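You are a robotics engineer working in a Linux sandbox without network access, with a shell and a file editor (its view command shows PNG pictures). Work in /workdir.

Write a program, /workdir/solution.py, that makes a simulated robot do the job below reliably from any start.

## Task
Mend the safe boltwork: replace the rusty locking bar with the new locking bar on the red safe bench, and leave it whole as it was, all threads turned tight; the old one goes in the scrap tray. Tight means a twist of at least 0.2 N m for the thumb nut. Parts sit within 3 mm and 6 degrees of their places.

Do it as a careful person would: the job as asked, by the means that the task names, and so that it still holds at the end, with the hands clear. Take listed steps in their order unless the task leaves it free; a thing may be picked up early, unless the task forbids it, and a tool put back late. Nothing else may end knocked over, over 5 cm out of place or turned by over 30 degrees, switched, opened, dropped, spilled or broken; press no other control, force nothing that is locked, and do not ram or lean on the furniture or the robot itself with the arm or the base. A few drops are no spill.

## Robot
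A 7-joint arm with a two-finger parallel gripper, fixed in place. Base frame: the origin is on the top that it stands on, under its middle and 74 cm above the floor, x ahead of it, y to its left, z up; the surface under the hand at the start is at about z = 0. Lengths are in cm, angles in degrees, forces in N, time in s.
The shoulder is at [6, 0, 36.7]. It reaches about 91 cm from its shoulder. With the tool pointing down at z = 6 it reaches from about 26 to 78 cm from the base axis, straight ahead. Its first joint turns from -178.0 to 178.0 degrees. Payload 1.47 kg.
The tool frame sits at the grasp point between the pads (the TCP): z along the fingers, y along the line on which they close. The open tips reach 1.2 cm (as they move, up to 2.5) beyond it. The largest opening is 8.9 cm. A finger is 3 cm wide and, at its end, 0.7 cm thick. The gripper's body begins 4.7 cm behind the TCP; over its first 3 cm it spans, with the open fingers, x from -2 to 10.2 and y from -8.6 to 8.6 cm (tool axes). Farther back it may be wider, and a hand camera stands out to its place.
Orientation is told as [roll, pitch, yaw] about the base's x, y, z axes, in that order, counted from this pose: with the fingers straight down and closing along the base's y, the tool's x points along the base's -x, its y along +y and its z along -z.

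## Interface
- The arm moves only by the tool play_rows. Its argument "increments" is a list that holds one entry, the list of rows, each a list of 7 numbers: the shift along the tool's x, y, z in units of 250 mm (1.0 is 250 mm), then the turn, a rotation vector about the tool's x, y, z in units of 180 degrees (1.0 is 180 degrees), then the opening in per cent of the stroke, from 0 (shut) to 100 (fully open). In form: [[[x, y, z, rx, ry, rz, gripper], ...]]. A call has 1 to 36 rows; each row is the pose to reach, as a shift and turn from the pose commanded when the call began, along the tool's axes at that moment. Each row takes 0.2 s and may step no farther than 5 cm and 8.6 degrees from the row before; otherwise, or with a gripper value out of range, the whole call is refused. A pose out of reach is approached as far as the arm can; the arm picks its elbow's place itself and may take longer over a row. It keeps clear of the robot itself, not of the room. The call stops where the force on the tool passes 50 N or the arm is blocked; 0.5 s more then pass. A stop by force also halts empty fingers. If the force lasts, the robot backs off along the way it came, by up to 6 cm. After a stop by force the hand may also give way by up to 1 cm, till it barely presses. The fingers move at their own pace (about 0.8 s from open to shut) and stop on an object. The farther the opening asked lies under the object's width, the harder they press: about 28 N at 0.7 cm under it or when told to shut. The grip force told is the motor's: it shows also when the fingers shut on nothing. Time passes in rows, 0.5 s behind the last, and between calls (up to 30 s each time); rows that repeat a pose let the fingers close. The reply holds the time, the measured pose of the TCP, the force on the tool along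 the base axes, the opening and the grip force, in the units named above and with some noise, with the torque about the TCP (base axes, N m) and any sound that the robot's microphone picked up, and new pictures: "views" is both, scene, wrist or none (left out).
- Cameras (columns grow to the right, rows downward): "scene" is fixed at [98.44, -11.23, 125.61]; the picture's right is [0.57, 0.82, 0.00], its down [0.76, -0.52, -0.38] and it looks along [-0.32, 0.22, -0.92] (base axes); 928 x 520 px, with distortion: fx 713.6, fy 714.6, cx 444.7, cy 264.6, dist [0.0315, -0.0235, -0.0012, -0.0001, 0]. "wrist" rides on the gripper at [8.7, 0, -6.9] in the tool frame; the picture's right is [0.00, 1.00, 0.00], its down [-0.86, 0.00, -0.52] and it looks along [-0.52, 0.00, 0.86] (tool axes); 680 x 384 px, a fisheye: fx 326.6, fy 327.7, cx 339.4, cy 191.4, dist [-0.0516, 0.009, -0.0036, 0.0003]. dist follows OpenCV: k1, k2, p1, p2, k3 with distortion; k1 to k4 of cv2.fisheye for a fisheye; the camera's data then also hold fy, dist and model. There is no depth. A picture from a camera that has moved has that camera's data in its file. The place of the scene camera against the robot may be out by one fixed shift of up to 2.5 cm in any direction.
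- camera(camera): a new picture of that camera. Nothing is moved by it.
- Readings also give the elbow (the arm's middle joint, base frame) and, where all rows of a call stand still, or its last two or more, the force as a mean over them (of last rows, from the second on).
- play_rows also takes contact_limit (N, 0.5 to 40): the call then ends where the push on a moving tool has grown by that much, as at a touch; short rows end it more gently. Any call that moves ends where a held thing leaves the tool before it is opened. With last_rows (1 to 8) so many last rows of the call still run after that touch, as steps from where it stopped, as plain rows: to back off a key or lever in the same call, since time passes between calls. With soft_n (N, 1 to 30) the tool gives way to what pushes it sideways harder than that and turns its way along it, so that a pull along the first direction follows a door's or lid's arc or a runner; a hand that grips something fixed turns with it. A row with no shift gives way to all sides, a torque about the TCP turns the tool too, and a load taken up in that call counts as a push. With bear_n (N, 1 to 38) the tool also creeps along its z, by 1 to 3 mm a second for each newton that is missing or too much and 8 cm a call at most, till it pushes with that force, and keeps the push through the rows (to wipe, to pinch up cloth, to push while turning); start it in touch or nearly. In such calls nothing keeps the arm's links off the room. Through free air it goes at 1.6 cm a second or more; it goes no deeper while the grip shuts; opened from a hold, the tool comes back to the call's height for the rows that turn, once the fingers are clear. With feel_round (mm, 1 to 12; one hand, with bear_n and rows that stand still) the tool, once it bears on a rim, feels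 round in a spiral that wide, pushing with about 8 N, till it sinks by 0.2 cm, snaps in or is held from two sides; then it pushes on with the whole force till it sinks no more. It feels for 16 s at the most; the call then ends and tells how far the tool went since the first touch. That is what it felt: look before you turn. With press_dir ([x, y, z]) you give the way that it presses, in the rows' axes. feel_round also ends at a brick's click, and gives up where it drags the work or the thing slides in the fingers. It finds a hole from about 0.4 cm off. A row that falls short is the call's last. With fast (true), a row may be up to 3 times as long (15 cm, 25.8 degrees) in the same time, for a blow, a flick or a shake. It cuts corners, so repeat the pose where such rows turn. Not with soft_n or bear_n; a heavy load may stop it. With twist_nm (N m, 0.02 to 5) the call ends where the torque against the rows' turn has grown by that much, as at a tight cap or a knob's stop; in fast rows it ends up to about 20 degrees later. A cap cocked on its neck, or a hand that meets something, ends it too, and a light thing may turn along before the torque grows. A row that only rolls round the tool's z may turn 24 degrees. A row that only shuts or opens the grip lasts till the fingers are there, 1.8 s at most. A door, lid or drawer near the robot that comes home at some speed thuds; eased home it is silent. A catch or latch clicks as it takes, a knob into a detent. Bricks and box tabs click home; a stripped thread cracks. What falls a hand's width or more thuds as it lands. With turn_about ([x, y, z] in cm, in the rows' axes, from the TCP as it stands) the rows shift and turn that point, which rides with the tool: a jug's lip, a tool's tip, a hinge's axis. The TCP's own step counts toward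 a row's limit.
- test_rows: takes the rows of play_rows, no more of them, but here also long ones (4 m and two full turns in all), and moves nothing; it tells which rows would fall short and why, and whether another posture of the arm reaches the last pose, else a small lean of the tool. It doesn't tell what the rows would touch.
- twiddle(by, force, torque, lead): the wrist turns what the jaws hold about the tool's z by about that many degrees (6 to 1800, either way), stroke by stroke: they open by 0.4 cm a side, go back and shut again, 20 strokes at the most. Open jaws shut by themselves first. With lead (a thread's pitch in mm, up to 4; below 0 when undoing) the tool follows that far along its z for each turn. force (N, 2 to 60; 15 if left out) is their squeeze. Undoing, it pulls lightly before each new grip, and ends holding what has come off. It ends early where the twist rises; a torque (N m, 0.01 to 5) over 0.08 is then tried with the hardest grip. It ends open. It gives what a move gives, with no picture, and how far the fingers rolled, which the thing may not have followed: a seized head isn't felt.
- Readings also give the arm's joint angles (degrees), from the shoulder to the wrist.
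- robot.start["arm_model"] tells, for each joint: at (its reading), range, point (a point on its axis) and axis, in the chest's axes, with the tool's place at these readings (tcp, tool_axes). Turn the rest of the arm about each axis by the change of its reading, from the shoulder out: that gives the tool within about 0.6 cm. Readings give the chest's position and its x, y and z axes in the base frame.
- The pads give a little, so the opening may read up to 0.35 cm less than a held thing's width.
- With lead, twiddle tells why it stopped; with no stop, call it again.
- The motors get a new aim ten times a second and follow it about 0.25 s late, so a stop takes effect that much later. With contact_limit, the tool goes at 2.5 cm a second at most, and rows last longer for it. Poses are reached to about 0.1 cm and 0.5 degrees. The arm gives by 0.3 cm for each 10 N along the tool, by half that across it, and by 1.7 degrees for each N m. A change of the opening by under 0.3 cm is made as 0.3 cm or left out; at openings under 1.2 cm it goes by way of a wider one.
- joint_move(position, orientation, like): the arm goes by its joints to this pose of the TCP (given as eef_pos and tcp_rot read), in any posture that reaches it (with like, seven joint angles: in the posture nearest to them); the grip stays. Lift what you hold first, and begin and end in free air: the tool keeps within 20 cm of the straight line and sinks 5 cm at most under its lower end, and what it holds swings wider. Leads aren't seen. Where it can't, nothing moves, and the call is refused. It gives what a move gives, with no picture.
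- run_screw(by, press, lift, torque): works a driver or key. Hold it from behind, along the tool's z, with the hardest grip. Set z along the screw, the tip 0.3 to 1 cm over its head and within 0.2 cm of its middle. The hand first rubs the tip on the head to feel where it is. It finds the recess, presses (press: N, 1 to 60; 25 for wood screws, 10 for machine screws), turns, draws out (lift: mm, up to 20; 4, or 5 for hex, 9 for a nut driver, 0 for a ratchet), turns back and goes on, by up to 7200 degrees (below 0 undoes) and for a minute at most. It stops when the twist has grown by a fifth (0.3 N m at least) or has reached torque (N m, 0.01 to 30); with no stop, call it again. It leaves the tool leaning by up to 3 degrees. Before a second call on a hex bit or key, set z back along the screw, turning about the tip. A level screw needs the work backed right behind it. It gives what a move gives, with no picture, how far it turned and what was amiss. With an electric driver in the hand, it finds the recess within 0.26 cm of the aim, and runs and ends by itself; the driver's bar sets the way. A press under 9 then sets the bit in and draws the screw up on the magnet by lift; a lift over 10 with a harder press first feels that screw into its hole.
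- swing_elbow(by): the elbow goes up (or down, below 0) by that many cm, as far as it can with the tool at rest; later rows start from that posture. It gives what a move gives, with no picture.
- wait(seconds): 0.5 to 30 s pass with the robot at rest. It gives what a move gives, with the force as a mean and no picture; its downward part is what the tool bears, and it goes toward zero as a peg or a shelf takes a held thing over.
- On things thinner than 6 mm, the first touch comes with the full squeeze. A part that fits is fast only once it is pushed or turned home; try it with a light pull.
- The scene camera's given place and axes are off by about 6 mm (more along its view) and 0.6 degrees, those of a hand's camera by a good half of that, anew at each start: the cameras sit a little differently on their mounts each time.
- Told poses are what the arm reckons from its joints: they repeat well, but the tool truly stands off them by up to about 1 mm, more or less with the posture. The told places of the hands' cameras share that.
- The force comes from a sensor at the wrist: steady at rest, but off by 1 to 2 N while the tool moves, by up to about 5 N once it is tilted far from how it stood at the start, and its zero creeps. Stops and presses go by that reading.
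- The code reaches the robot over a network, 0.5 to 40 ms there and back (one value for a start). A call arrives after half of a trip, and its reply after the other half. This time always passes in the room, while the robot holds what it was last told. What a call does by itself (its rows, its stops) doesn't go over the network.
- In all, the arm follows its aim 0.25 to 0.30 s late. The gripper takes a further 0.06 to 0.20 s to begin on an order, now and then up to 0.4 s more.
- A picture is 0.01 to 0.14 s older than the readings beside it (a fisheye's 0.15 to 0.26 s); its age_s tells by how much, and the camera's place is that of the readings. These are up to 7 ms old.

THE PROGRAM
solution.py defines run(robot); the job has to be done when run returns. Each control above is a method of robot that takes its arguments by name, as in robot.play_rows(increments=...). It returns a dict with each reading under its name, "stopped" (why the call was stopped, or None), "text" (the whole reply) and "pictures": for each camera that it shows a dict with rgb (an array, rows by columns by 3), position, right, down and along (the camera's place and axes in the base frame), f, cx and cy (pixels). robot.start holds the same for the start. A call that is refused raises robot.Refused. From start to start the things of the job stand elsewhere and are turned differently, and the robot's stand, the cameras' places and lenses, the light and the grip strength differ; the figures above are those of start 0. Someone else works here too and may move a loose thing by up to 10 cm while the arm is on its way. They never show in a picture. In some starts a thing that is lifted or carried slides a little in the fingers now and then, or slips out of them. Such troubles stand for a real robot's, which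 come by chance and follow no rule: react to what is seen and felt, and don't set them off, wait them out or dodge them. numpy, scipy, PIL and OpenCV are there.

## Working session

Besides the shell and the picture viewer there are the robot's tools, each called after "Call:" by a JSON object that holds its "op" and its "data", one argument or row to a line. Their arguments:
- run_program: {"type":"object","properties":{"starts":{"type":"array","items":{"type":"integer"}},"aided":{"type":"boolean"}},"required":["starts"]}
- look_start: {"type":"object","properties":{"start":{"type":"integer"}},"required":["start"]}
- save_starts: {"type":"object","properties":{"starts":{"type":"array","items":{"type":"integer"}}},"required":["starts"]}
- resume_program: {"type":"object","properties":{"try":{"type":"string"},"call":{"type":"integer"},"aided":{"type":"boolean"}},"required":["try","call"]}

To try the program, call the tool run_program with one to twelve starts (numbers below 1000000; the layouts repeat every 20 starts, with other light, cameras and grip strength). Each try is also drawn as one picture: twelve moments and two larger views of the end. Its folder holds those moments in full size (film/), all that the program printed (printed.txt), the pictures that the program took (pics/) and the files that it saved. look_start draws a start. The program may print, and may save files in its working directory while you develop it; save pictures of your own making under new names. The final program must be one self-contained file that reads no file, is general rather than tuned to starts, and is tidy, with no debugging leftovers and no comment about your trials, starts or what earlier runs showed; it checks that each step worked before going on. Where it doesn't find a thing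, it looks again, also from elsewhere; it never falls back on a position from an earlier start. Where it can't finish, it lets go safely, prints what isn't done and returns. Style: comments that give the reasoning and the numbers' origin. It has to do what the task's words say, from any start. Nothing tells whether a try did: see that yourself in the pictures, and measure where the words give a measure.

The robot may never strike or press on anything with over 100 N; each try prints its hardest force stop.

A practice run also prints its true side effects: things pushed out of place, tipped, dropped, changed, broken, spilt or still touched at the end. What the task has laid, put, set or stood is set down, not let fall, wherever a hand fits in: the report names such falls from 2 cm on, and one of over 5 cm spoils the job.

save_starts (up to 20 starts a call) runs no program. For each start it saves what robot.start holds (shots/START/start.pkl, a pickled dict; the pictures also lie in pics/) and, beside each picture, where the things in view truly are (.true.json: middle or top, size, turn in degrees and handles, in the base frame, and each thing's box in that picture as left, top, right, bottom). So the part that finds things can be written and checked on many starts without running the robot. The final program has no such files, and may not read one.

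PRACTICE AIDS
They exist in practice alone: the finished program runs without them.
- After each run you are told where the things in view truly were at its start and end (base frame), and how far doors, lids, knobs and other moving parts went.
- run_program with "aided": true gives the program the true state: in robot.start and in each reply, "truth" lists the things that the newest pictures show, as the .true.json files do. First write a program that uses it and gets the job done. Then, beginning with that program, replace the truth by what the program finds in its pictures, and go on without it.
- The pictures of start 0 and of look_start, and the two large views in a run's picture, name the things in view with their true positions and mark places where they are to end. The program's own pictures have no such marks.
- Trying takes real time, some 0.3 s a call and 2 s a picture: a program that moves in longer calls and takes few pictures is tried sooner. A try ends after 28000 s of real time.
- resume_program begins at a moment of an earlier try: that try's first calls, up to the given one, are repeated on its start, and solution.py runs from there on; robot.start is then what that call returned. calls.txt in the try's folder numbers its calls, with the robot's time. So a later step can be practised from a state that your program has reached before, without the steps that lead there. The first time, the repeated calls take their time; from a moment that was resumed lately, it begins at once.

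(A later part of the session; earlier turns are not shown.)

View /workdir/tmp/scene0.png

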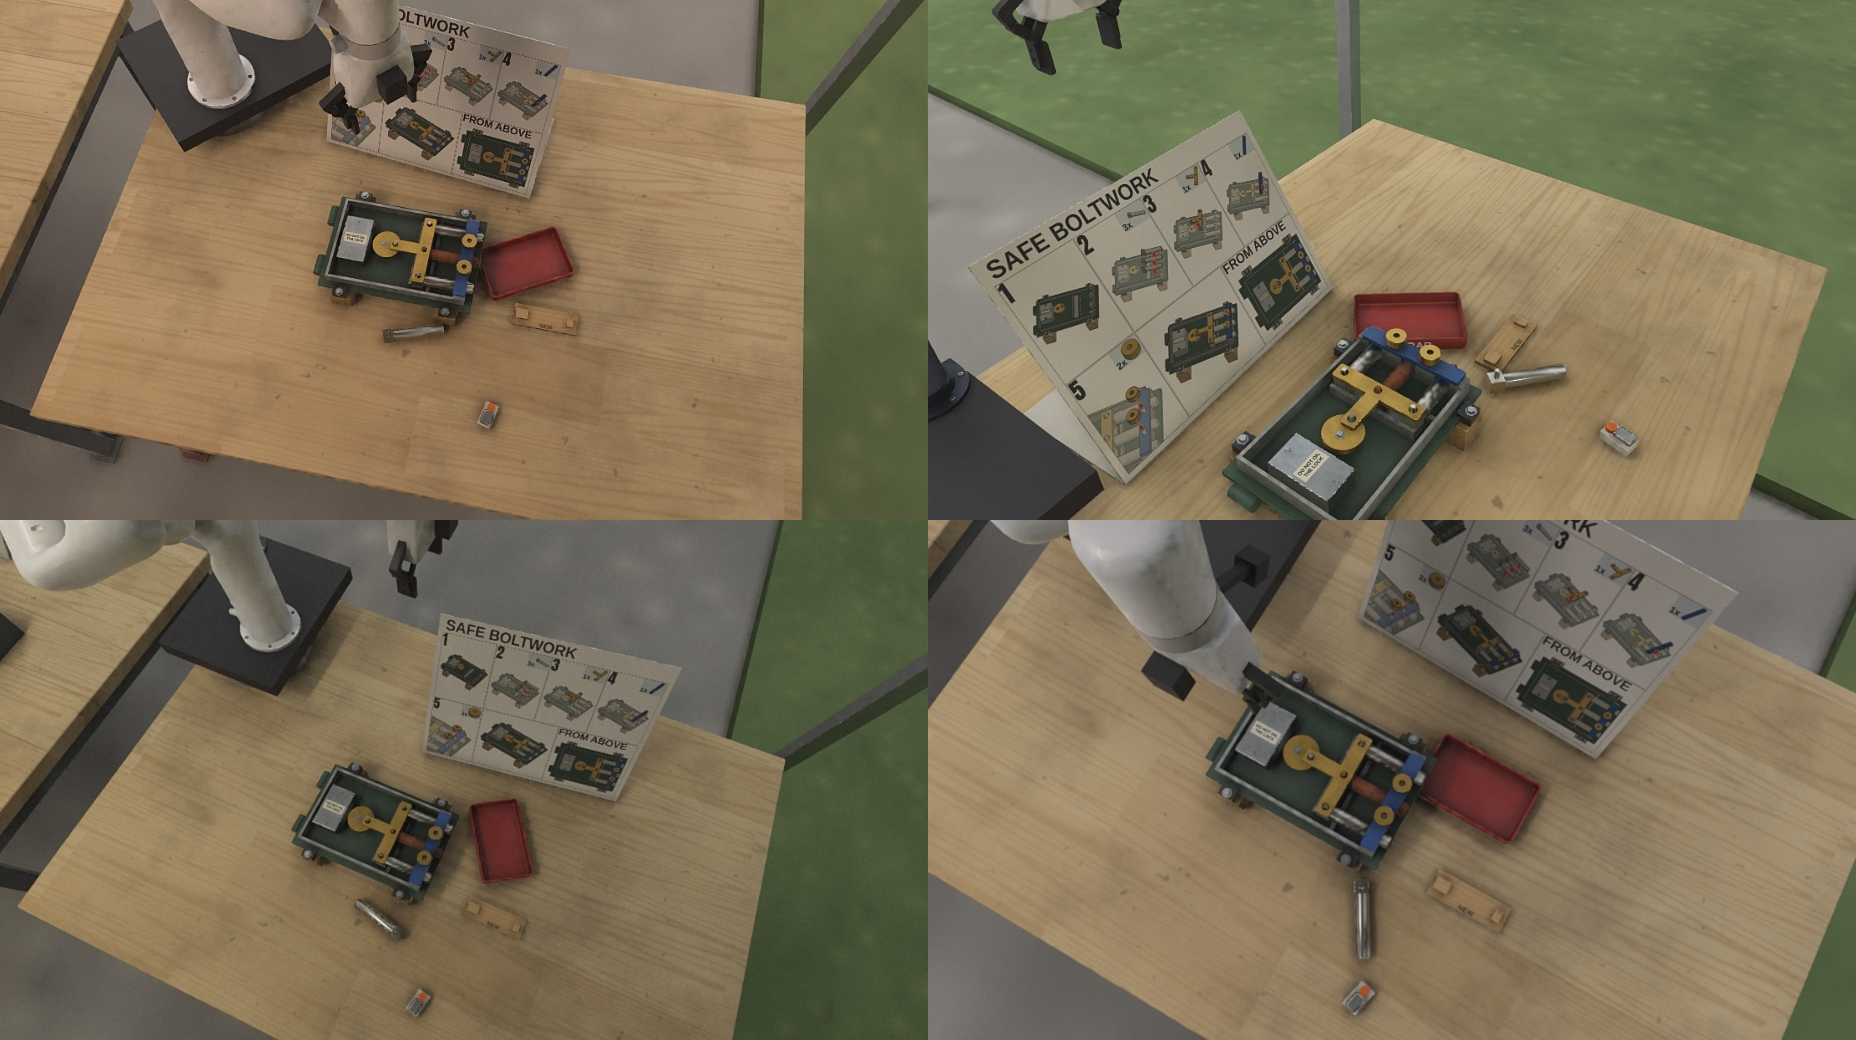

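View /workdir/tmp/scene4.png

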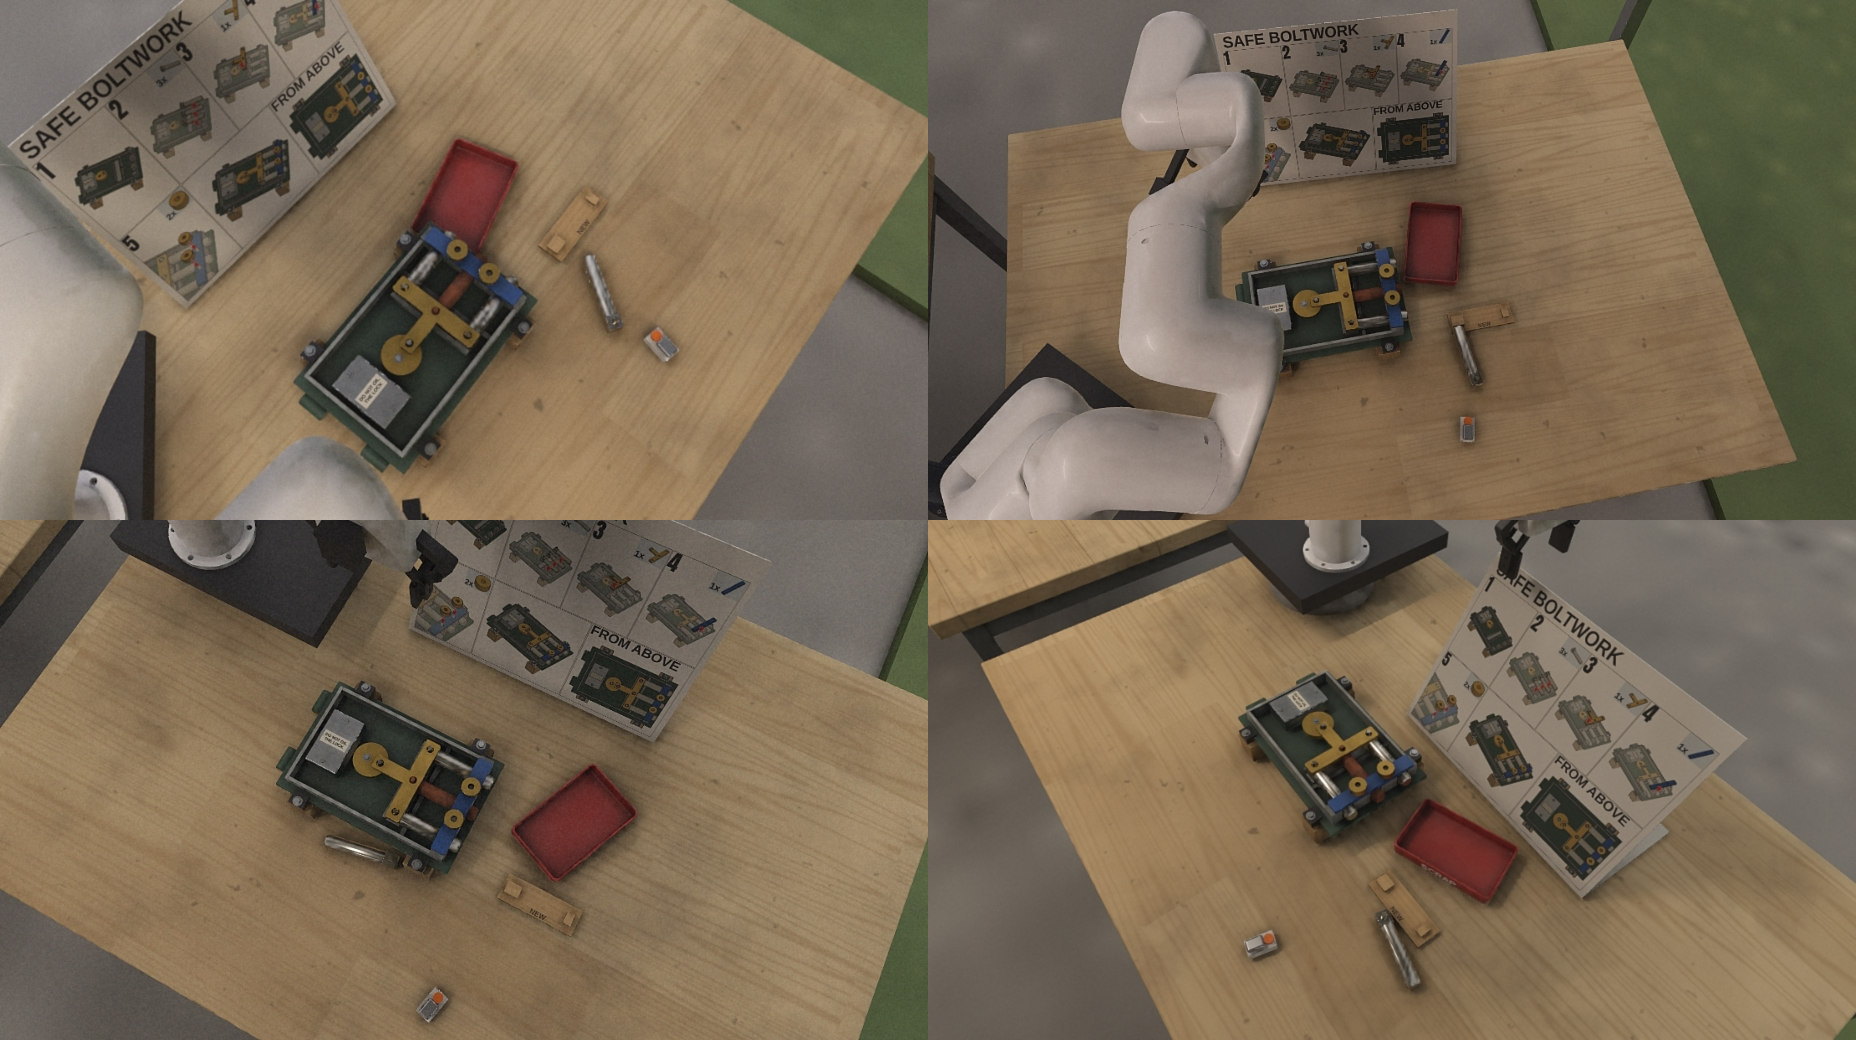

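View /workdir/tmp/scene8.png

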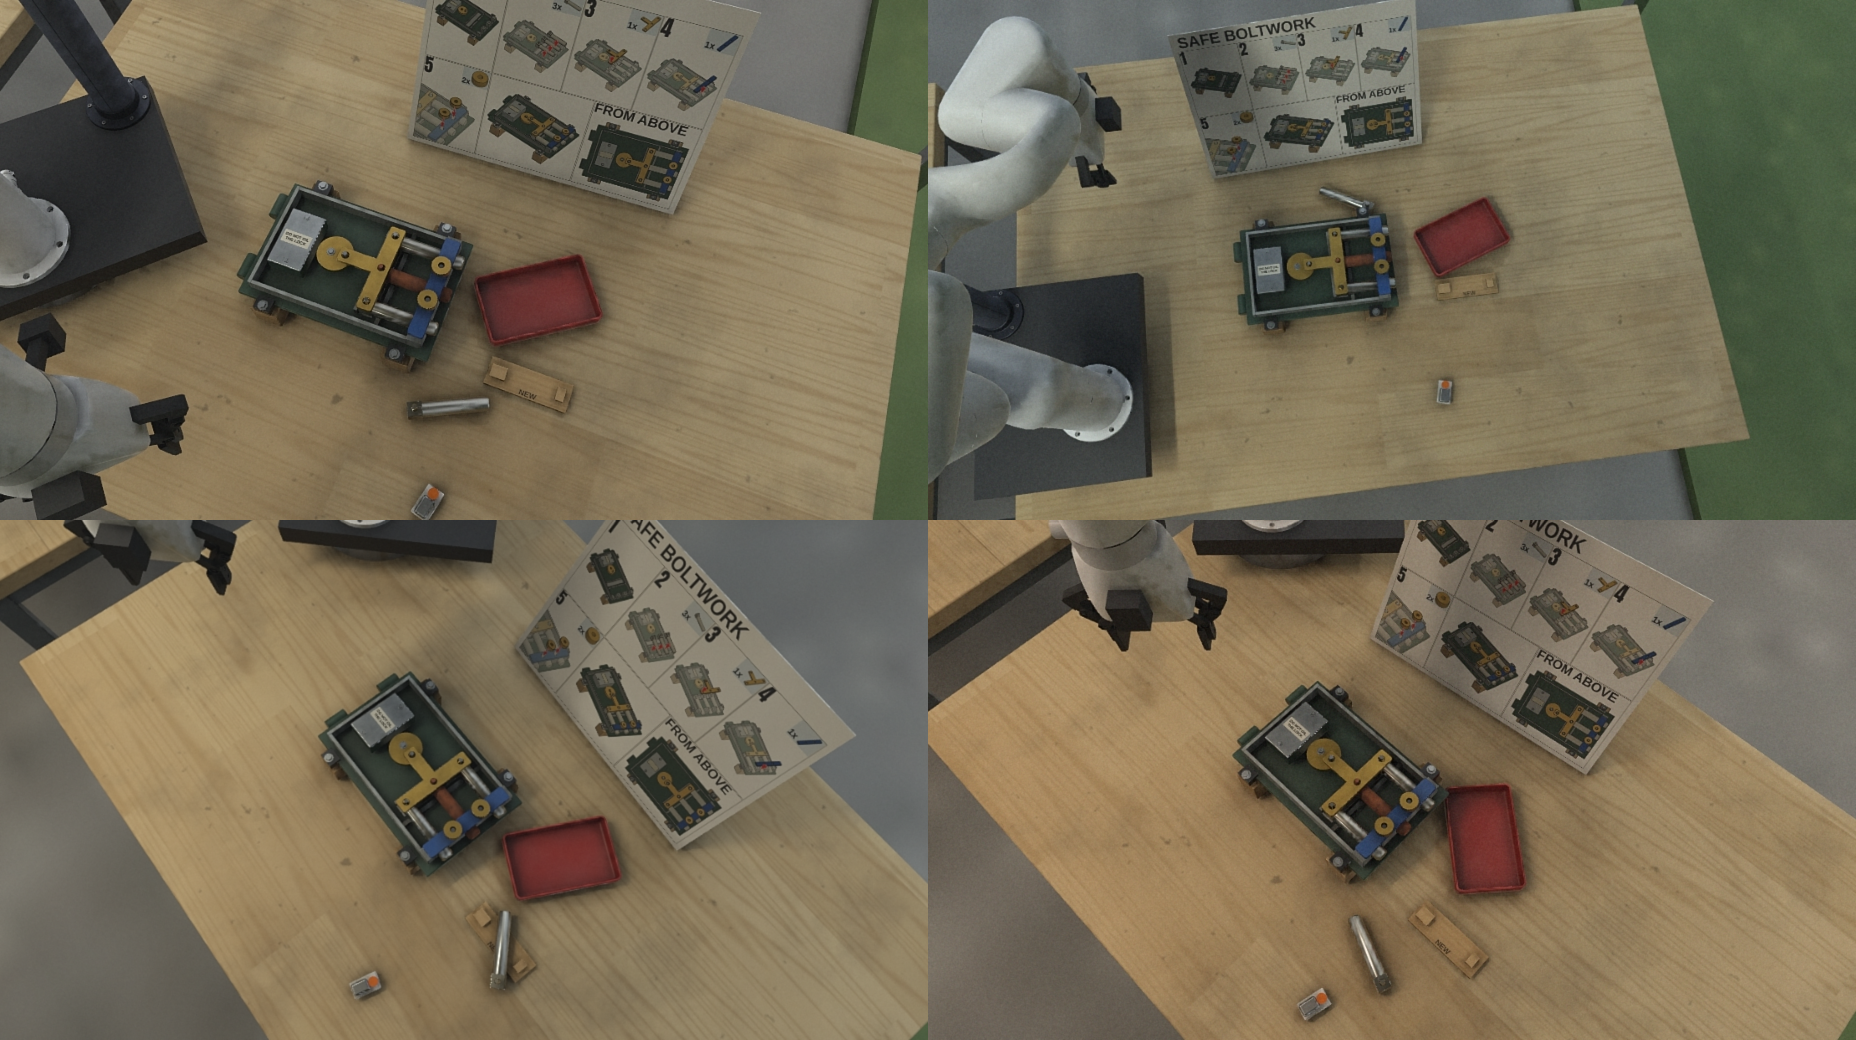

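View /workdir/tmp/scene12.png

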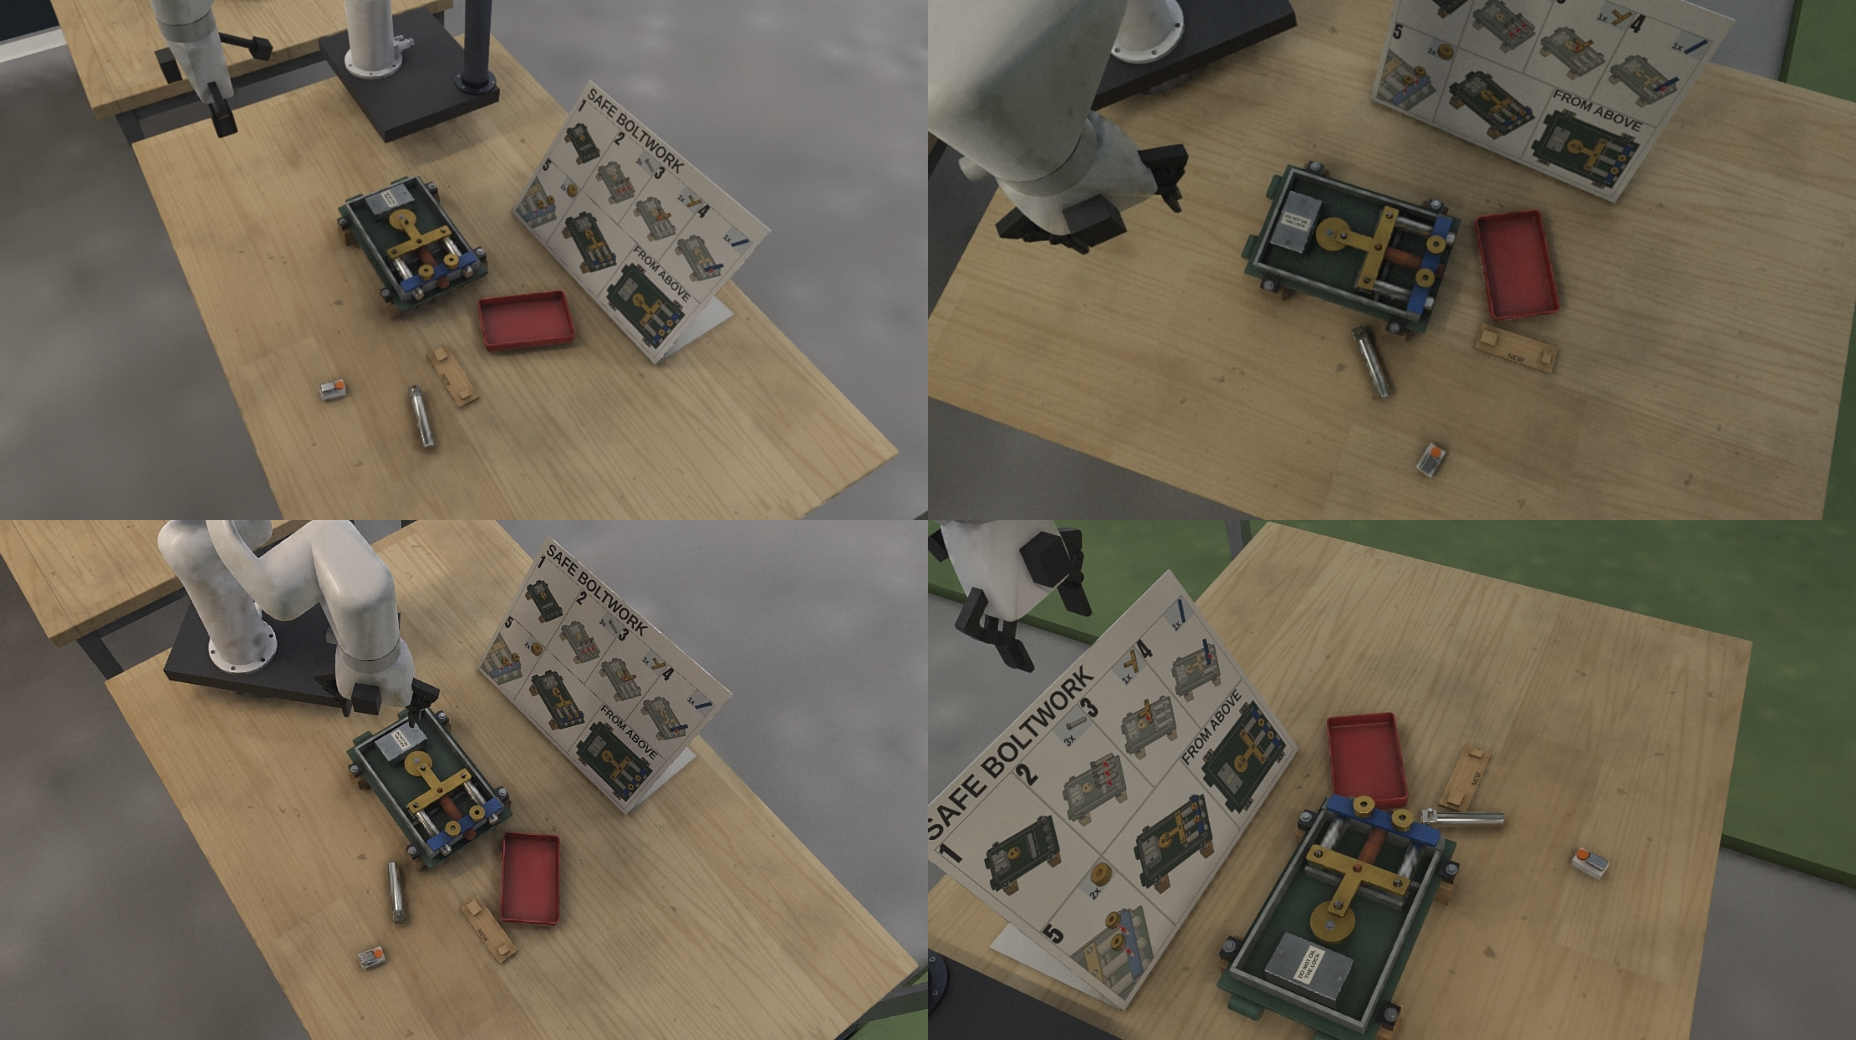

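View /workdir/tmp/scene16.png

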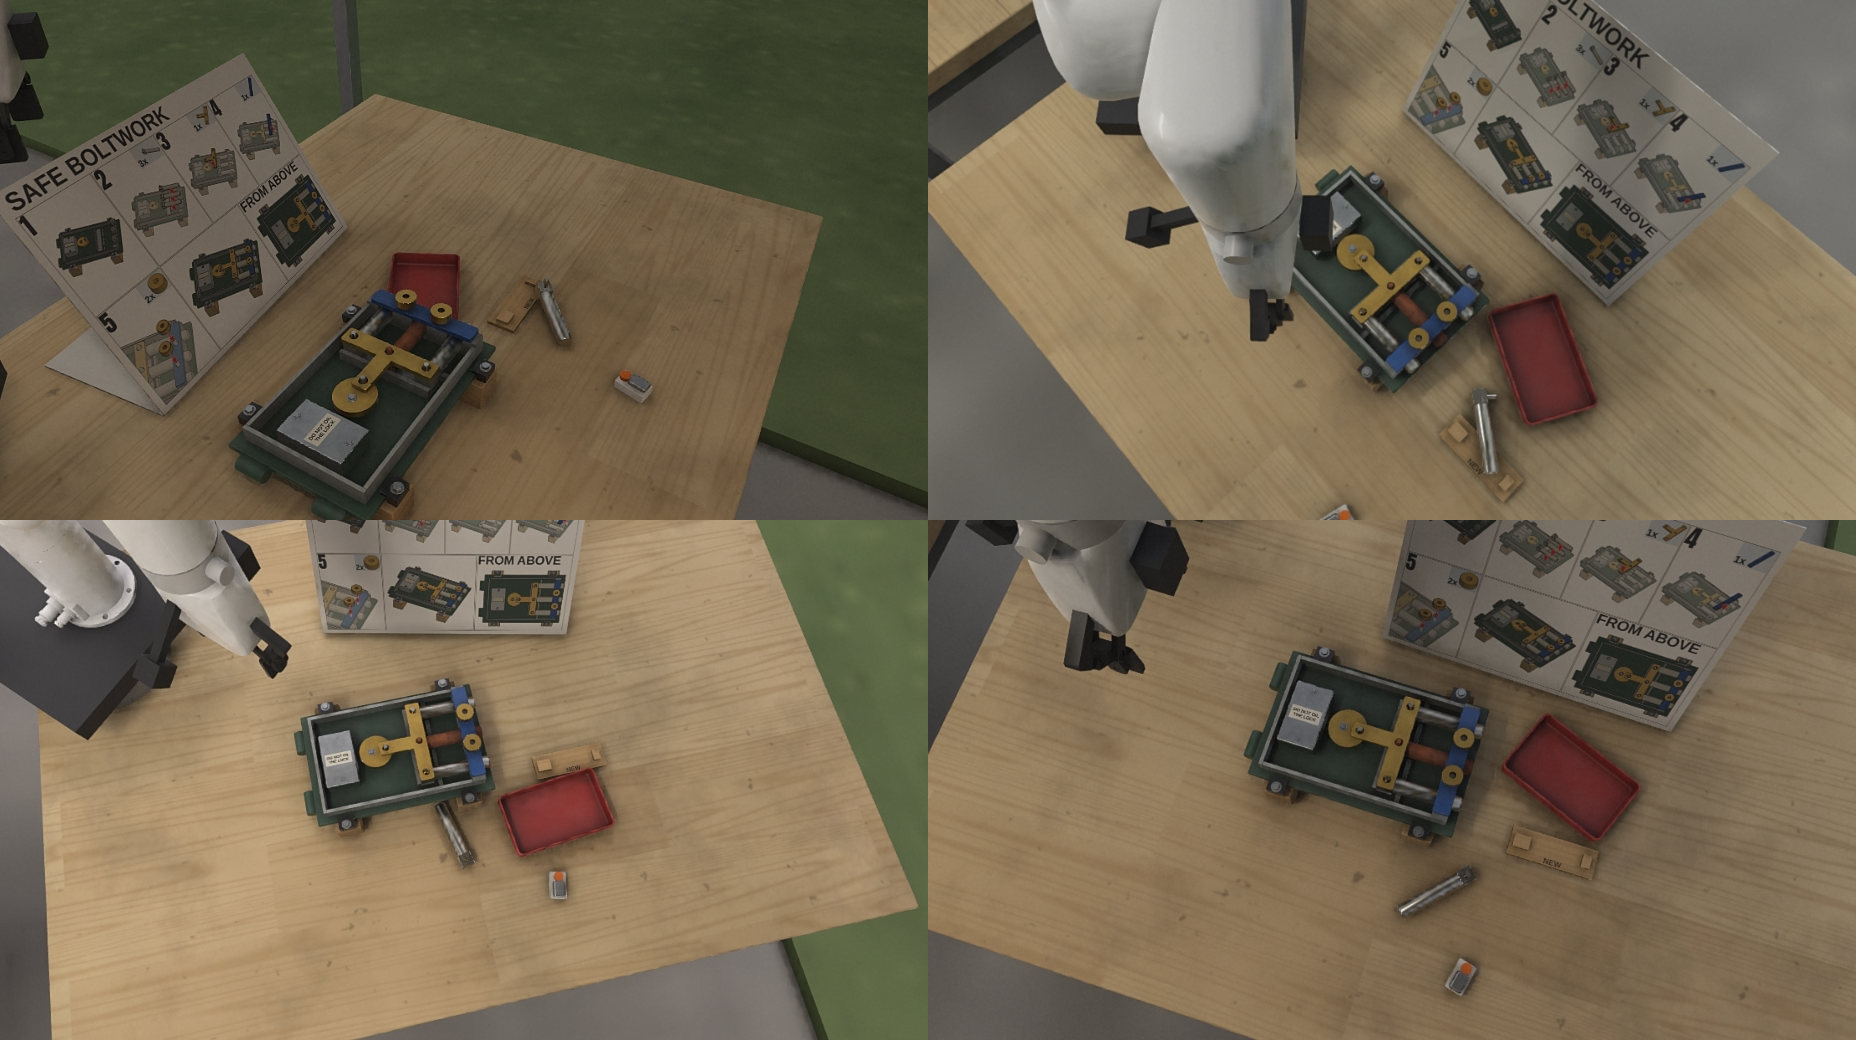

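```bash
cd /workdir; cat > tmp/tab.py <<'E'
import json,pickle,numpy as np
for i in range(20):
    s=pickle.load(open(f'shots/{i}/start.pkl','rb'))
    th=[]
    for k in ['scene','wrist']:
        th+=json.load(open(f'shots/{i}/pics/000_{k}.true.json'))['things']
    st=[t for t in th if t['name']=='guide strap'][0]
    a=np.radians(st['yaw']);R=np.array([[np.cos(a),np.sin(a)],[-np.sin(a),np.cos(a)]]);o=np.array(st['centre'][:2])
    L=lambda p:np.round(R@(np.array(p[:2])-o),1)
    out=f"{i} yaw {st['yaw']} strap {o} r={np.hypot(*o):.0f} base {L([0,0])} hand {L(s['eef_pos'])}"
    seen=set()
    for t in th:
        if 'centre' not in t or t['name'] in seen: continue
        if t['name']=='locking bar' and t['centre'][2]<5:
            seen.add(t['name']); out+=f"\n    bar {L(t['centre'])} r={np.hypot(*t['centre'][:2]):.0f} z{t['centre'][2]} yaw {(t['yaw']-st['yaw']+180)%360-180} tilt {t['tilt']} {t['size']} {t['foot_top_z']}"
        elif t['name'] in('scrap tray','leaflet') or t['name'].startswith('motor'):
            seen.add(t['name']); out+=f" |{t['name']} {L(t['centre'])} {(t['yaw']-st['yaw']+180)%360-180}"
            if t['name'].startswith('motor'): out+=str(t['size'])
    print(out)
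E
python3 tmp/tab.py
```

```text
0 yaw 45.0 strap [61.1 18.7] r=64 base [-56.4  30. ] hand [-15.    8.5]
    bar [ -7.  -13.2] r=66 z1.7 yaw 20.0 tilt 0 [10.8, 2.0, 3.3] [0.0, 3.3] |leaflet [-10.4  29.5] -7.0 |scrap tray [10.4  3.6] -151.0
1 yaw 90.0 strap [30.  56.4] r=64 base [-56.4  30. ] hand [-5.8 46.5]
    bar [ 11.  -11.3] r=79 z1.7 yaw -42.0 tilt 0 [10.8, 2.0, 3.3] [0.0, 3.3] |leaflet [-10.6  30.1] 3.0
2 yaw 0.0 strap [ 56.4 -30. ] r=64 base [-56.4  30. ] hand [-16.5  34.7]
    bar [ -4.  -14.9] r=69 z1.7 yaw 168.0 tilt 0 [10.8, 2.0, 3.3] [0.0, 3.3] |leaflet [ 8.5 32.5] 8.0
3 yaw 90.0 strap [25.  51.4] r=57 base [-51.4  25. ] hand [-21.   -0.9]
    bar [  3.9 -15.5] r=69 z1.7 yaw -59.0 tilt 0 [10.8, 2.0, 3.3] [0.0, 3.3] |scrap tray [9.3 8.7] 179.0
4 yaw 45.0 strap [54.  25.8] r=60 base [-56.4  19.9] hand [-31.9 -19.3]
    bar [  9.5 -14.8] r=75 z1.7 yaw 55.0 tilt 0 [10.8, 2.0, 3.3] [0.0, 3.3]
5 yaw -45.0 strap [ 54.  -18.7] r=57 base [-51.4 -25. ] hand [-22.3  11. ]
    bar [ 11.5 -12.7] r=64 z2.0 yaw 96.0 tilt 3 [10.8, 2.0, 3.3] [0.0, 3.9] |leaflet [-1.4 37.1] -3.0
6 yaw 90.0 strap [25.  51.4] r=57 base [-51.4  25. ] hand [-16.3  11.5]
    bar [-10.3 -11.3] r=55 z1.7 yaw -170.0 tilt 0 [10.8, 2.0, 3.3] [0.0, 3.3] |leaflet [-0.6 33.1] 1.0
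7 yaw 0.0 strap [ 51.4 -25. ] r=57 base [-51.4  25. ] hand [-5.6 31.6]
    bar [ 20.1 -10.5] r=80 z1.7 yaw -13.0 tilt 0 [10.8, 2.0, 3.3] [0.0, 3.3] |leaflet [ 9.1 25.6] -1.0 |scrap tray [13.5  5.6] 20.0
8 yaw 45.0 strap [32.8 47. ] r=57 base [-56.4 -10. ] hand [-16.5 -33.4]
    bar [  6.7 -12.8] r=63 z1.7 yaw 26.0 tilt 0 [10.8, 2.0, 3.3] [0.0, 3.3] |motor block [  8.6 -25. ] -14.0[2.4, 4.0, 2.1]
9 yaw 0.0 strap [56.4 20. ] r=60 base [-56.4 -20. ] hand [-39.6  13.6]
    bar [-4.6 13.9] r=62 z1.7 yaw 151.0 tilt 0 [10.8, 2.0, 3.3] [0.0, 3.3] |leaflet [-9.7 32.4] 3.0
10 yaw 45.0 strap [57.5 22.2] r=62 base [-56.4  25. ] hand [-37.1 -12.4]
    bar [16.8 -6.9] r=80 z2.2 yaw 135.0 tilt 11 [10.8, 2.0, 3.3] [0.4, 4.0]
11 yaw 45.0 strap [61.1 18.7] r=64 base [-56.4  30. ] hand [-30.2  -8.2]
    bar [  9.3 -15.1] r=80 z1.7 yaw 158.0 tilt 0 [10.8, 2.0, 3.3] [0.0, 3.3]
12 yaw 90.0 strap [20.  56.4] r=60 base [-56.4  20. ] hand [-27.4 -24.8]
    bar [ 20.3 -14.3] r=84 z1.7 yaw -14.0 tilt 0 [10.8, 2.0, 3.3] [0.0, 3.3]
13 yaw 45.0 strap [57.5 22.2] r=62 base [-56.4  25. ] hand [-29.6 -12.8]
    bar [ -3.6 -14.8] r=66 z1.7 yaw -48.0 tilt 0 [10.8, 2.0, 3.3] [0.0, 3.3]
14 yaw 45.0 strap [32.8 47. ] r=57 base [-56.4 -10. ] hand [-13.6  -6.1]
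    bar [  1.5 -15.6] r=58 z1.7 yaw 154.0 tilt 0 [10.8, 2.0, 3.3] [0.0, 3.3] |scrap tray [12.9  5.1] -39.0 |motor block [  8.6 -25. ] -14.0[2.4, 4.0, 2.1]
15 yaw 90.0 strap [25.  56.4] r=62 base [-56.4  25. ] hand [-4.6 37.1]
    bar [ 8.5 -7.9] r=73 z1.7 yaw -66.0 tilt 0 [10.8, 2.0, 3.3] [0.0, 3.3] |leaflet [-9.4 27.8] -1.0 |scrap tray [12.6  7.8] 29.0
16 yaw 45.0 strap [61.1 18.7] r=64 base [-56.4  30. ] hand [-17.4  41. ]
    bar [ 15.2 -11.5] r=83 z1.9 yaw -139.0 tilt 5 [10.8, 2.0, 3.3] [-0.1, 4.0] |leaflet [-3.8 32.8] 6.0
17 yaw -45.0 strap [ 32.8 -39.9] r=52 base [-51.4   5. ] hand [-10.8 -11.5]
    bar [14.2 -2.9] r=66 z1.5 yaw -37.0 tilt 90 [10.8, 2.0, 3.3] [0.0, 3.0] |motor block [  8.6 -25. ] -14.0[2.4, 4.0, 2.1]
18 yaw -45.0 strap [ 18.7 -61.1] r=64 base [-56.4  30. ] hand [-25.7   7. ]
    bar [ -5.4 -14. ] r=67 z1.7 yaw 104.0 tilt 0 [10.8, 2.0, 3.3] [0.0, 3.3] |leaflet [ 3.  30.3] -13.0
19 yaw 0.0 strap [ 56.4 -35. ] r=66 base [-56.4  35. ] hand [-29.9  -4.8]
    bar [  2.6 -15.8] r=78 z1.7 yaw -134.0 tilt 0 [10.8, 2.0, 3.3] [0.0, 3.3]
```

```bash
cd /workdir; cat > tmp/base0.py <<'E'
import numpy as np, cv2, pickle
from scipy.spatial.transform import Rotation as Rot
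R0=np.diag([-1.,1,-1])
def rz(a): return Rot.from_euler('z',a,degrees=True).as_matrix()
def ry(a): return Rot.from_euler('y',a,degrees=True).as_matrix()
def rx(a): return Rot.from_euler('x',a,degrees=True).as_matrix()
class Arm:
    def __init__(s,robot):
        s.r=robot; s.last=robot.start; s.grip=min(100,s.last['width']/8.9*100); s.n=0
    @property
    def p(s): return np.array(s.last['eef_pos'],float)
    @property
    def R(s): return Rot.from_euler('xyz',s.last['tcp_rot'],degrees=True).as_matrix()@R0
    def call(s,name,**k):
        s.last=getattr(s.r,name)(**k); return s.last
    def show(s,tag=''):
        l=s.last; print(tag,'t',l['time_s'],l['eef_pos'],l['tcp_rot'],'F',l['ft_force'],'T',l['ft_torque'],'w',l['width'],l['grip_force'],'J',l['joint angles'],l['stopped'])
    def move(s,p=None,R=None,w=None,step=4.0,turn=8.,hold=0,**k):
        p=s.p if p is None else np.array(p,float); R=s.R if R is None else R
        if w is not None: s.grip=float(np.clip(w/8.9*100,0,100))
        while True:
            d=s.R.T@(p-s.p); rv=Rot.from_matrix(s.R.T@R).as_rotvec(degrees=True)
            n=int(max(1,np.ceil(np.linalg.norm(d)/step),np.ceil(np.linalg.norm(rv)/turn)))
            rows=[[*(d*i/n/25),*(rv*i/n/180),s.grip] for i in range(1,n+1)]
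            rows+=[rows[-1]]*hold
            s.call('play_rows',increments=[[[float(v) for v in r] for r in rows[:36]]],**k)
            if n<=36 or s.last['stopped']: return s.last
    def pic(s,name,cam='wrist'):
        r=s.r.camera(camera=cam)
        pickle.dump(dict(r=dict(r),last={k:v for k,v in s.last.items() if k!='pictures'}),open(name+'.pkl','wb'))
        return r
E
cat tmp/base0.py > solution.py; cat >> solution.py <<'E'
def run(robot):
    a=Arm(robot)
    T=robot.start['truth']; print(type(T)); 
    T=T['things'] if isinstance(T,dict) else T
    st=[t for t in T if t['name']=='guide strap'][0]
    o=np.array(st['centre']);o[2]=0;C=rz(st['yaw'])
    W=lambda *p:o+C@np.array(p,float)
    a.move(W(-6,0,36),C@R0);a.show()
    i=0
    for p,yaw,tilt in [((-4,0,22),0,0),((-4,0,13),0,0),((-9,0,13),0,0),((1,0,13),0,0),((-14,0,13),0,31),((-20,0,20),0,31),((-4,0,13),90,0),((-4,-5,12),90,-20),((-4,0,13),-90,0),((0,0,14),-60,0)]:
        a.move(W(*p),C@rz(yaw)@ry(tilt)@R0);a.show();a.move(W(*p),C@rz(yaw)@ry(tilt)@R0);a.show(str(W(*p)))
        r=a.pic(f'v{i}');i+=1
    print(r['text']); print(r.keys())
    a.move(W(-7,-13,15),C@R0)
    a.move(W(-7,-13,11),C@rz(20)@R0,w=4);a.pic('v10');a.show()
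    a.move(W(-7,-14,11),C@rz(110)@R0,w=4);a.pic('v11');a.show()
    a.move(W(-7,-14,11),C@rz(110)@R0,w=0,hold=3);a.pic('v12');a.show();print(a.last['text'])
    a.move(W(-10,10,22),C@rz(83)@ry(-20)@R0,w=8.9);a.pic('v13');a.show()
    a.pic('s0','scene')
E
```

```text
(no output)
```

Call:
{"op": "run_program", "data": {
  "starts": [0],
  "aided": true
}}

```text
start 0: the program ran to its end; ended at 32 s after 41 calls; force stops 0; side effects: none; picture: runs/002_start0/film.png
truly, at the start (base frame, cm): locking bar middle [62.4, 12.9, 6.9], turned 45.0 degrees; locking bar middle [65.5, 4.4, 1.7], turned 65.0 degrees; locking bar middle [55.3, 20.0, 6.9], turned 45.0 degrees; bolt carrier middle [53.9, 11.5, 7.6], turned 45.0 degrees; guide strap middle [61.1, 18.7, 7.6], turned 45.0 degrees; thumb nut middle [62.9, 16.9, 8.8], turned 45.0 degrees; thumb nut middle [59.3, 20.5, 8.8], turned 45.0 degrees; rusty locking bar middle [58.8, 16.4, 6.9], turned 45.0 degrees; scrap tray top [65.9, 28.6, 0.4], turned -106.0 degrees; leaflet middle [32.9, 32.2, 13.3], turned 38.0 degrees; scrap tray middle [65.9, 28.6, 1.2], turned -106.0 degrees
truly, at the end (base frame, cm): locking bar middle [62.4, 12.9, 6.9], turned 45.0 degrees; locking bar middle [65.5, 4.4, 1.7], turned 65.0 degrees; locking bar middle [55.3, 20.0, 6.9], turned 45.0 degrees; bolt carrier middle [53.9, 11.5, 7.6], turned 45.0 degrees; guide strap middle [61.1, 18.7, 7.6], turned 45.0 degrees; thumb nut middle [62.9, 16.9, 8.8], turned 45.0 degrees; thumb nut middle [59.3, 20.5, 8.8], turned 45.0 degrees; rusty locking bar middle [58.8, 16.4, 6.9], turned 45.0 degrees; scrap tray top [65.9, 28.6, 0.4], turned -106.0 degrees; motor block middle [84.8, 7.1, 1.1], turned 31.0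 degrees; scrap tray middle [65.9, 28.6, 1.2], turned -106.0 degrees; leaflet middle [32.9, 32.2, 13.3], turned 38.0 degrees
8 0.0 J [136.3, -96.2, -75.0, 107.1, -85.9, 132.4, -175.5] None
[58.27157288 15.87157288 13.        ] t 17.4 [48.86, 6.41, 18.8] [3.8, 26.6, 61.5] F [-0.1, -0.2, -0.3] T [0.01, -0.01, -0.01] w 8.88 0.1 J [136.3, -96.1, -75.1, 107.1, -85.9, 132.4, -175.5] None
 t 18.2 [48.85, 6.41, 18.8] [3.8, 26.6, 61.5] F [0.1, -0.1, -0.3] T [-0.01, 0.01, -0.02] w 8.88 0.0 J [136.3, -96.1, -75.1, 107.1, -85.9, 132.4, -175.5] None
[61.80710678 12.33603897 12.        ] t 19.0 [48.85, 6.41, 18.8] [3.8, 26.6, 61.5] F [0.0, -0.1, -0.2] T [-0.01, 0.0, -0.01] w 8.88 0.1 J [136.3, -96.1, -75.1, 107.1, -85.9, 132.4, -175.5] None
 t 22.4 [58.29, 15.91, 12.95] [0.0, 0.1, -45.3] F [0.1, 0.0, 0.0] T [0.01, 0.01, 0.0] w 8.88 0.0 J [136.6, -97.8, -83.1, 104.1, -95.9, 98.5, -74.8] None
[58.27157288 15.87157288 13.        ] t 23.1 [58.28, 15.93, 13.08] [0.0, 0.1, -44.8] F [-0.1, 0.0, 0.0] T [0.01, -0.02, 0.01] w 8.88 0.0 J [136.7, -97.7, -83.0, 104.1, -95.7, 98.5, -75.4] None
 t 24.5 [61.07, 18.63, 13.91] [-0.3, 0.0, -15.0] F [0.0, 0.0, 0.0] T [-0.01, 0.0, 0.01] w 8.88 0.0 J [144.5, -95.3, -82.7, 94.8, -94.8, 98.0, -106.4] None
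[61.1 18.7 14. ] t 25.3 [61.11, 18.71, 14.0] [0.2, -0.2, -15.1] F [-0.1, 0.1, 0.1] T [-0.02, -0.02, 0.0] w 8.88 0.0 J [144.2, -95.5, -82.5, 95.2, -95.0, 97.6, -106.2] None
taken
dict_keys(['stopped', 'text', 'taken', 'truth', 'pictures'])
 t 28.7 [65.01, 5.82, 14.84] [0.1, 0.1, 39.7] F [0.0, 0.0, 0.2] T [0.01, 0.0, 0.01] w 4.0 0.0 J [133.1, -91.9, -84.2, 91.5, -91.6, 95.9, -175.3] None
 t 29.5 [65.01, 5.82, 14.84] [0.1, 0.1, 39.7] F [-0.1, -0.2, 0.0] T [0.03, -0.01, 0.02] w 4.0 0.2 J [133.1, -91.9, -84.2, 91.5, -91.6, 95.9, -175.3] None
 t 30.8 [65.01, 5.82, 14.83] [0.1, 0.1, 39.7] F [0.0, 0.0, 0.2] T [0.0, -0.01, 0.01] w 0.0 21.2 J [133.1, -91.9, -84.2, 91.5, -91.7, 95.9, -175.3] None
time_s: 30.8
eef_pos: [65.01, 5.82, 14.83]
tcp_rot: [0.1, 0.1, 39.7]
ft_force: [0.0, 0.0, 0.2]
ft_torque: [0.0, -0.01, 0.01]
width: 0.0
grip_force: 21.2
joint angles: [133.1, -91.9, -84.2, 91.5, -91.7, 95.9, -175.3]
elbow: [29.8, -17.8, 36.3]
out of reach, approached as far as the arm can: row 1 (row 1: joint 7 at its end (1 is at the shoulder); short by 0.3 cm and 8.0 degrees)
joints allow a turn about the tool's z of: [350.0, 0.0]
chest position: [-0.0, -0.01, 36.7]
chest axes: [[1.0, 0.0, 0.0], [0.0, 1.0, 0.0], [0.0, 0.0, 1.0]]
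 t 32.1 [65.01, 5.82, 14.82] [0.1, 0.1, 39.8] F [-0.1, -0.1, 0.3] T [0.02, -0.01, 0.01] w 8.85 0.1 J [133.1, -91.9, -84.2, 91.5, -91.7, 95.9, -175.3] None
```

```bash
cd /workdir; ls runs/002_start0 runs/002_start0/pics; head -14 runs/002_start0/printed.txt | cut -c1-220; head -5 runs/002_start0/calls.txt | cut -c1-200; cat > tmp/mont.py <<'E'
import sys,cv2,numpy as np,pickle
out,cols,sc=sys.argv[1],int(sys.argv[2]),float(sys.argv[3])
ims=[]
for f in sys.argv[4:]:
    crop=None
    if ':' in f: f,c=f.split(':');crop=list(map(int,c.split(',')))
    im=cv2.imread(f)
    if crop: im=im[crop[1]:crop[3],crop[0]:crop[2]]
    im=cv2.resize(im,None,fx=sc,fy=sc,interpolation=cv2.INTER_CUBIC if sc>1 else cv2.INTER_AREA)
    cv2.putText(im,'/'.join(f.split('/')[-3:]).replace('pics/','').replace('.png',''),(3,12),0,0.4,(255,255,255),1)
    ims.append(im)
H=max(i.shape[0] for i in ims);W=max(i.shape[1] for i in ims)
ims=[np.pad(i,((0,H-i.shape[0]),(0,W-i.shape[1]),(0,0))) for i in ims]
while len(ims)%cols: ims.append(ims[0]*0)
cv2.imwrite(out,np.vstack([np.hstack(ims[i:i+cols]) for i in range(0,len(ims),cols)]))
E
python3 tmp/mont.py tmp/m.png 2 1.3 $(ls runs/002_start0/pics/*wrist.png | sed -n 1,6p)
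```

```text
runs/002_start0:
calls.txt
film
film.png
pics
printed.txt
s0.pkl
solution.py
v0.pkl
v1.pkl
v10.pkl
v11.pkl
v12.pkl
v13.pkl
v2.pkl
v3.pkl
v4.pkl
v5.pkl
v6.pkl
v7.pkl
v8.pkl
v9.pkl

runs/002_start0/pics:
000_scene.json
000_scene.png
000_wrist.json
000_wrist.png
004_wrist.json
004_wrist.png
008_wrist.json
008_wrist.png
011_wrist.json
011_wrist.png
015_wrist.json
015_wrist.png
018_wrist.json
018_wrist.png
021_wrist.json
021_wrist.png
025_wrist.json
025_wrist.png
028_wrist.json
028_wrist.png
032_wrist.json
032_wrist.png
035_wrist.json
035_wrist.png
039_wrist.json
039_wrist.png
041_wrist.json
041_wrist.png
043_wrist.json
043_wrist.png
045_wrist.json
045_wrist.png
046_scene.json
046_scene.png
<class 'list'>
 t 1.8 [56.91, 14.53, 36.0] [-0.1, 0.0, 45.2] F [0.0, -0.1, 0.2] T [0.01, 0.0, 0.01] w 8.88 0.0 J [132.4, -52.2, -84.3, 95.0, -52.1, 91.4, -175.4] None
 t 3.3 [58.22, 15.76, 21.97] [0.1, 0.0, 44.9] F [0.3, -0.3, 0.0] T [0.04, 0.04, 0.0] w 8.88 0.1 J [136.1, -60.7, -97.0, 103.0, -62.3, 77.7, -170.6] None
[58.27157288 15.87157288 22.        ] t 4.0 [58.27, 15.87, 22.0] [0.1, 0.0, 44.9] F [0.1, 0.0, 0.1] T [0.0, 0.01, -0.01] w 8.88 0.1 J [136.3, -60.8, -97.0, 102.9, -62.3, 77.7, -170.6] None
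 t 5.2 [58.26, 15.86, 12.98] [0.1, 0.0, 45.0] F [-0.4, -0.3, 0.2] T [0.05, -0.06, 0.01] w 8.88 0.1 J [138.8, -66.8, -105.7, 105.0, -70.2, 70.0, -168.0] None
[58.27157288 15.87157288 13.        ] t 6.0 [58.26, 15.82, 13.03] [0.1, 0.0, 44.9] F [-0.2, 0.0, 0.1] T [0.0, -0.02, 0.0] w 8.88 0.1 J [138.7, -66.8, -105.7, 105.0, -70.2, 70.0, -168.0] None
 t 6.9 [54.73, 12.42, 13.05] [-0.4, -0.3, 45.0] F [-0.2, -0.2, 0.1] T [0.03, -0.04, -0.01] w 8.88 0.1 J [129.0, -64.2, -103.6, 115.7, -71.5, 67.6, -166.9] None
[54.73603897 12.33603897 13.        ] t 7.7 [54.77, 12.32, 12.9] [0.0, 0.4, 45.0] F [-0.3, 0.0, 0.1] T [0.0, -0.04, 0.01] w 8.88 0.0 J [129.5, -64.4, -103.8, 114.9, -70.9, 68.2, -167.5] None
 t 9.7 [61.86, 19.34, 13.14] [0.2, -0.1, 45.0] F [-0.1, 0.0, 0.0] T [-0.01, -0.01, -0.01] w 8.88 0.0 J [148.5, -69.5, -107.5, 93.1, -69.4, 72.4, -169.8] None
[61.80710678 19.40710678 13.        ] t 11.2 [61.78, 19.4, 12.91] [0.2, -0.1, 45.0] F [0.1, -0.2, 0.2] T [0.01, 0.02, -0.01] w 8.88 0.1 J [148.5, -69.7, -107.6, 93.3, -69.6, 72.2, -169.6] None
 t 12.7 [51.17, 8.85, 13.08] [-0.6, 31.2, 44.8] F [-0.2, -0.3, -0.5] T [0.01, 0.0, -0.01] w 8.88 0.0 J [148.2, -63.3, -111.9, 96.8, -59.4, 98.3, -171.0] None
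[51.20050506  8.80050506 13.        ] t 13.5 [51.2, 8.84, 12.97] [0.1, 30.8, 45.2] F [0.3, -0.1, -0.1] T [0.02, 0.04, -0.03] w 8.88 0.1 J [147.8, -63.6, -111.7, 96.9, -59.3, 98.0, -171.4] None
 t 14.7 [46.96, 4.48, 20.11] [0.3, 31.0, 44.9] F [0.4, -0.6, 0.0] T [0.06, 0.05, -0.05] w 8.88 0.1 J [132.8, -54.5, -101.4, 108.8, -53.8, 100.9, -172.9] None
[46.95786438  4.55786438 20.        ] t 15.4 [46.94, 4.65, 19.97] [-0.2, 31.1, 45.1] F [-0.1, -0.1, 0.2] T [0.02, -0.02, -0.02] w 8.88 0.0 J [133.2, -54.4, -101.5, 109.1, -54.2, 100.8, -172.7] None
1 1.8 s play_rows
2 3.3 s play_rows
3 4.0 s play_rows
4 4.0 s camera
5 5.2 s play_rows
```

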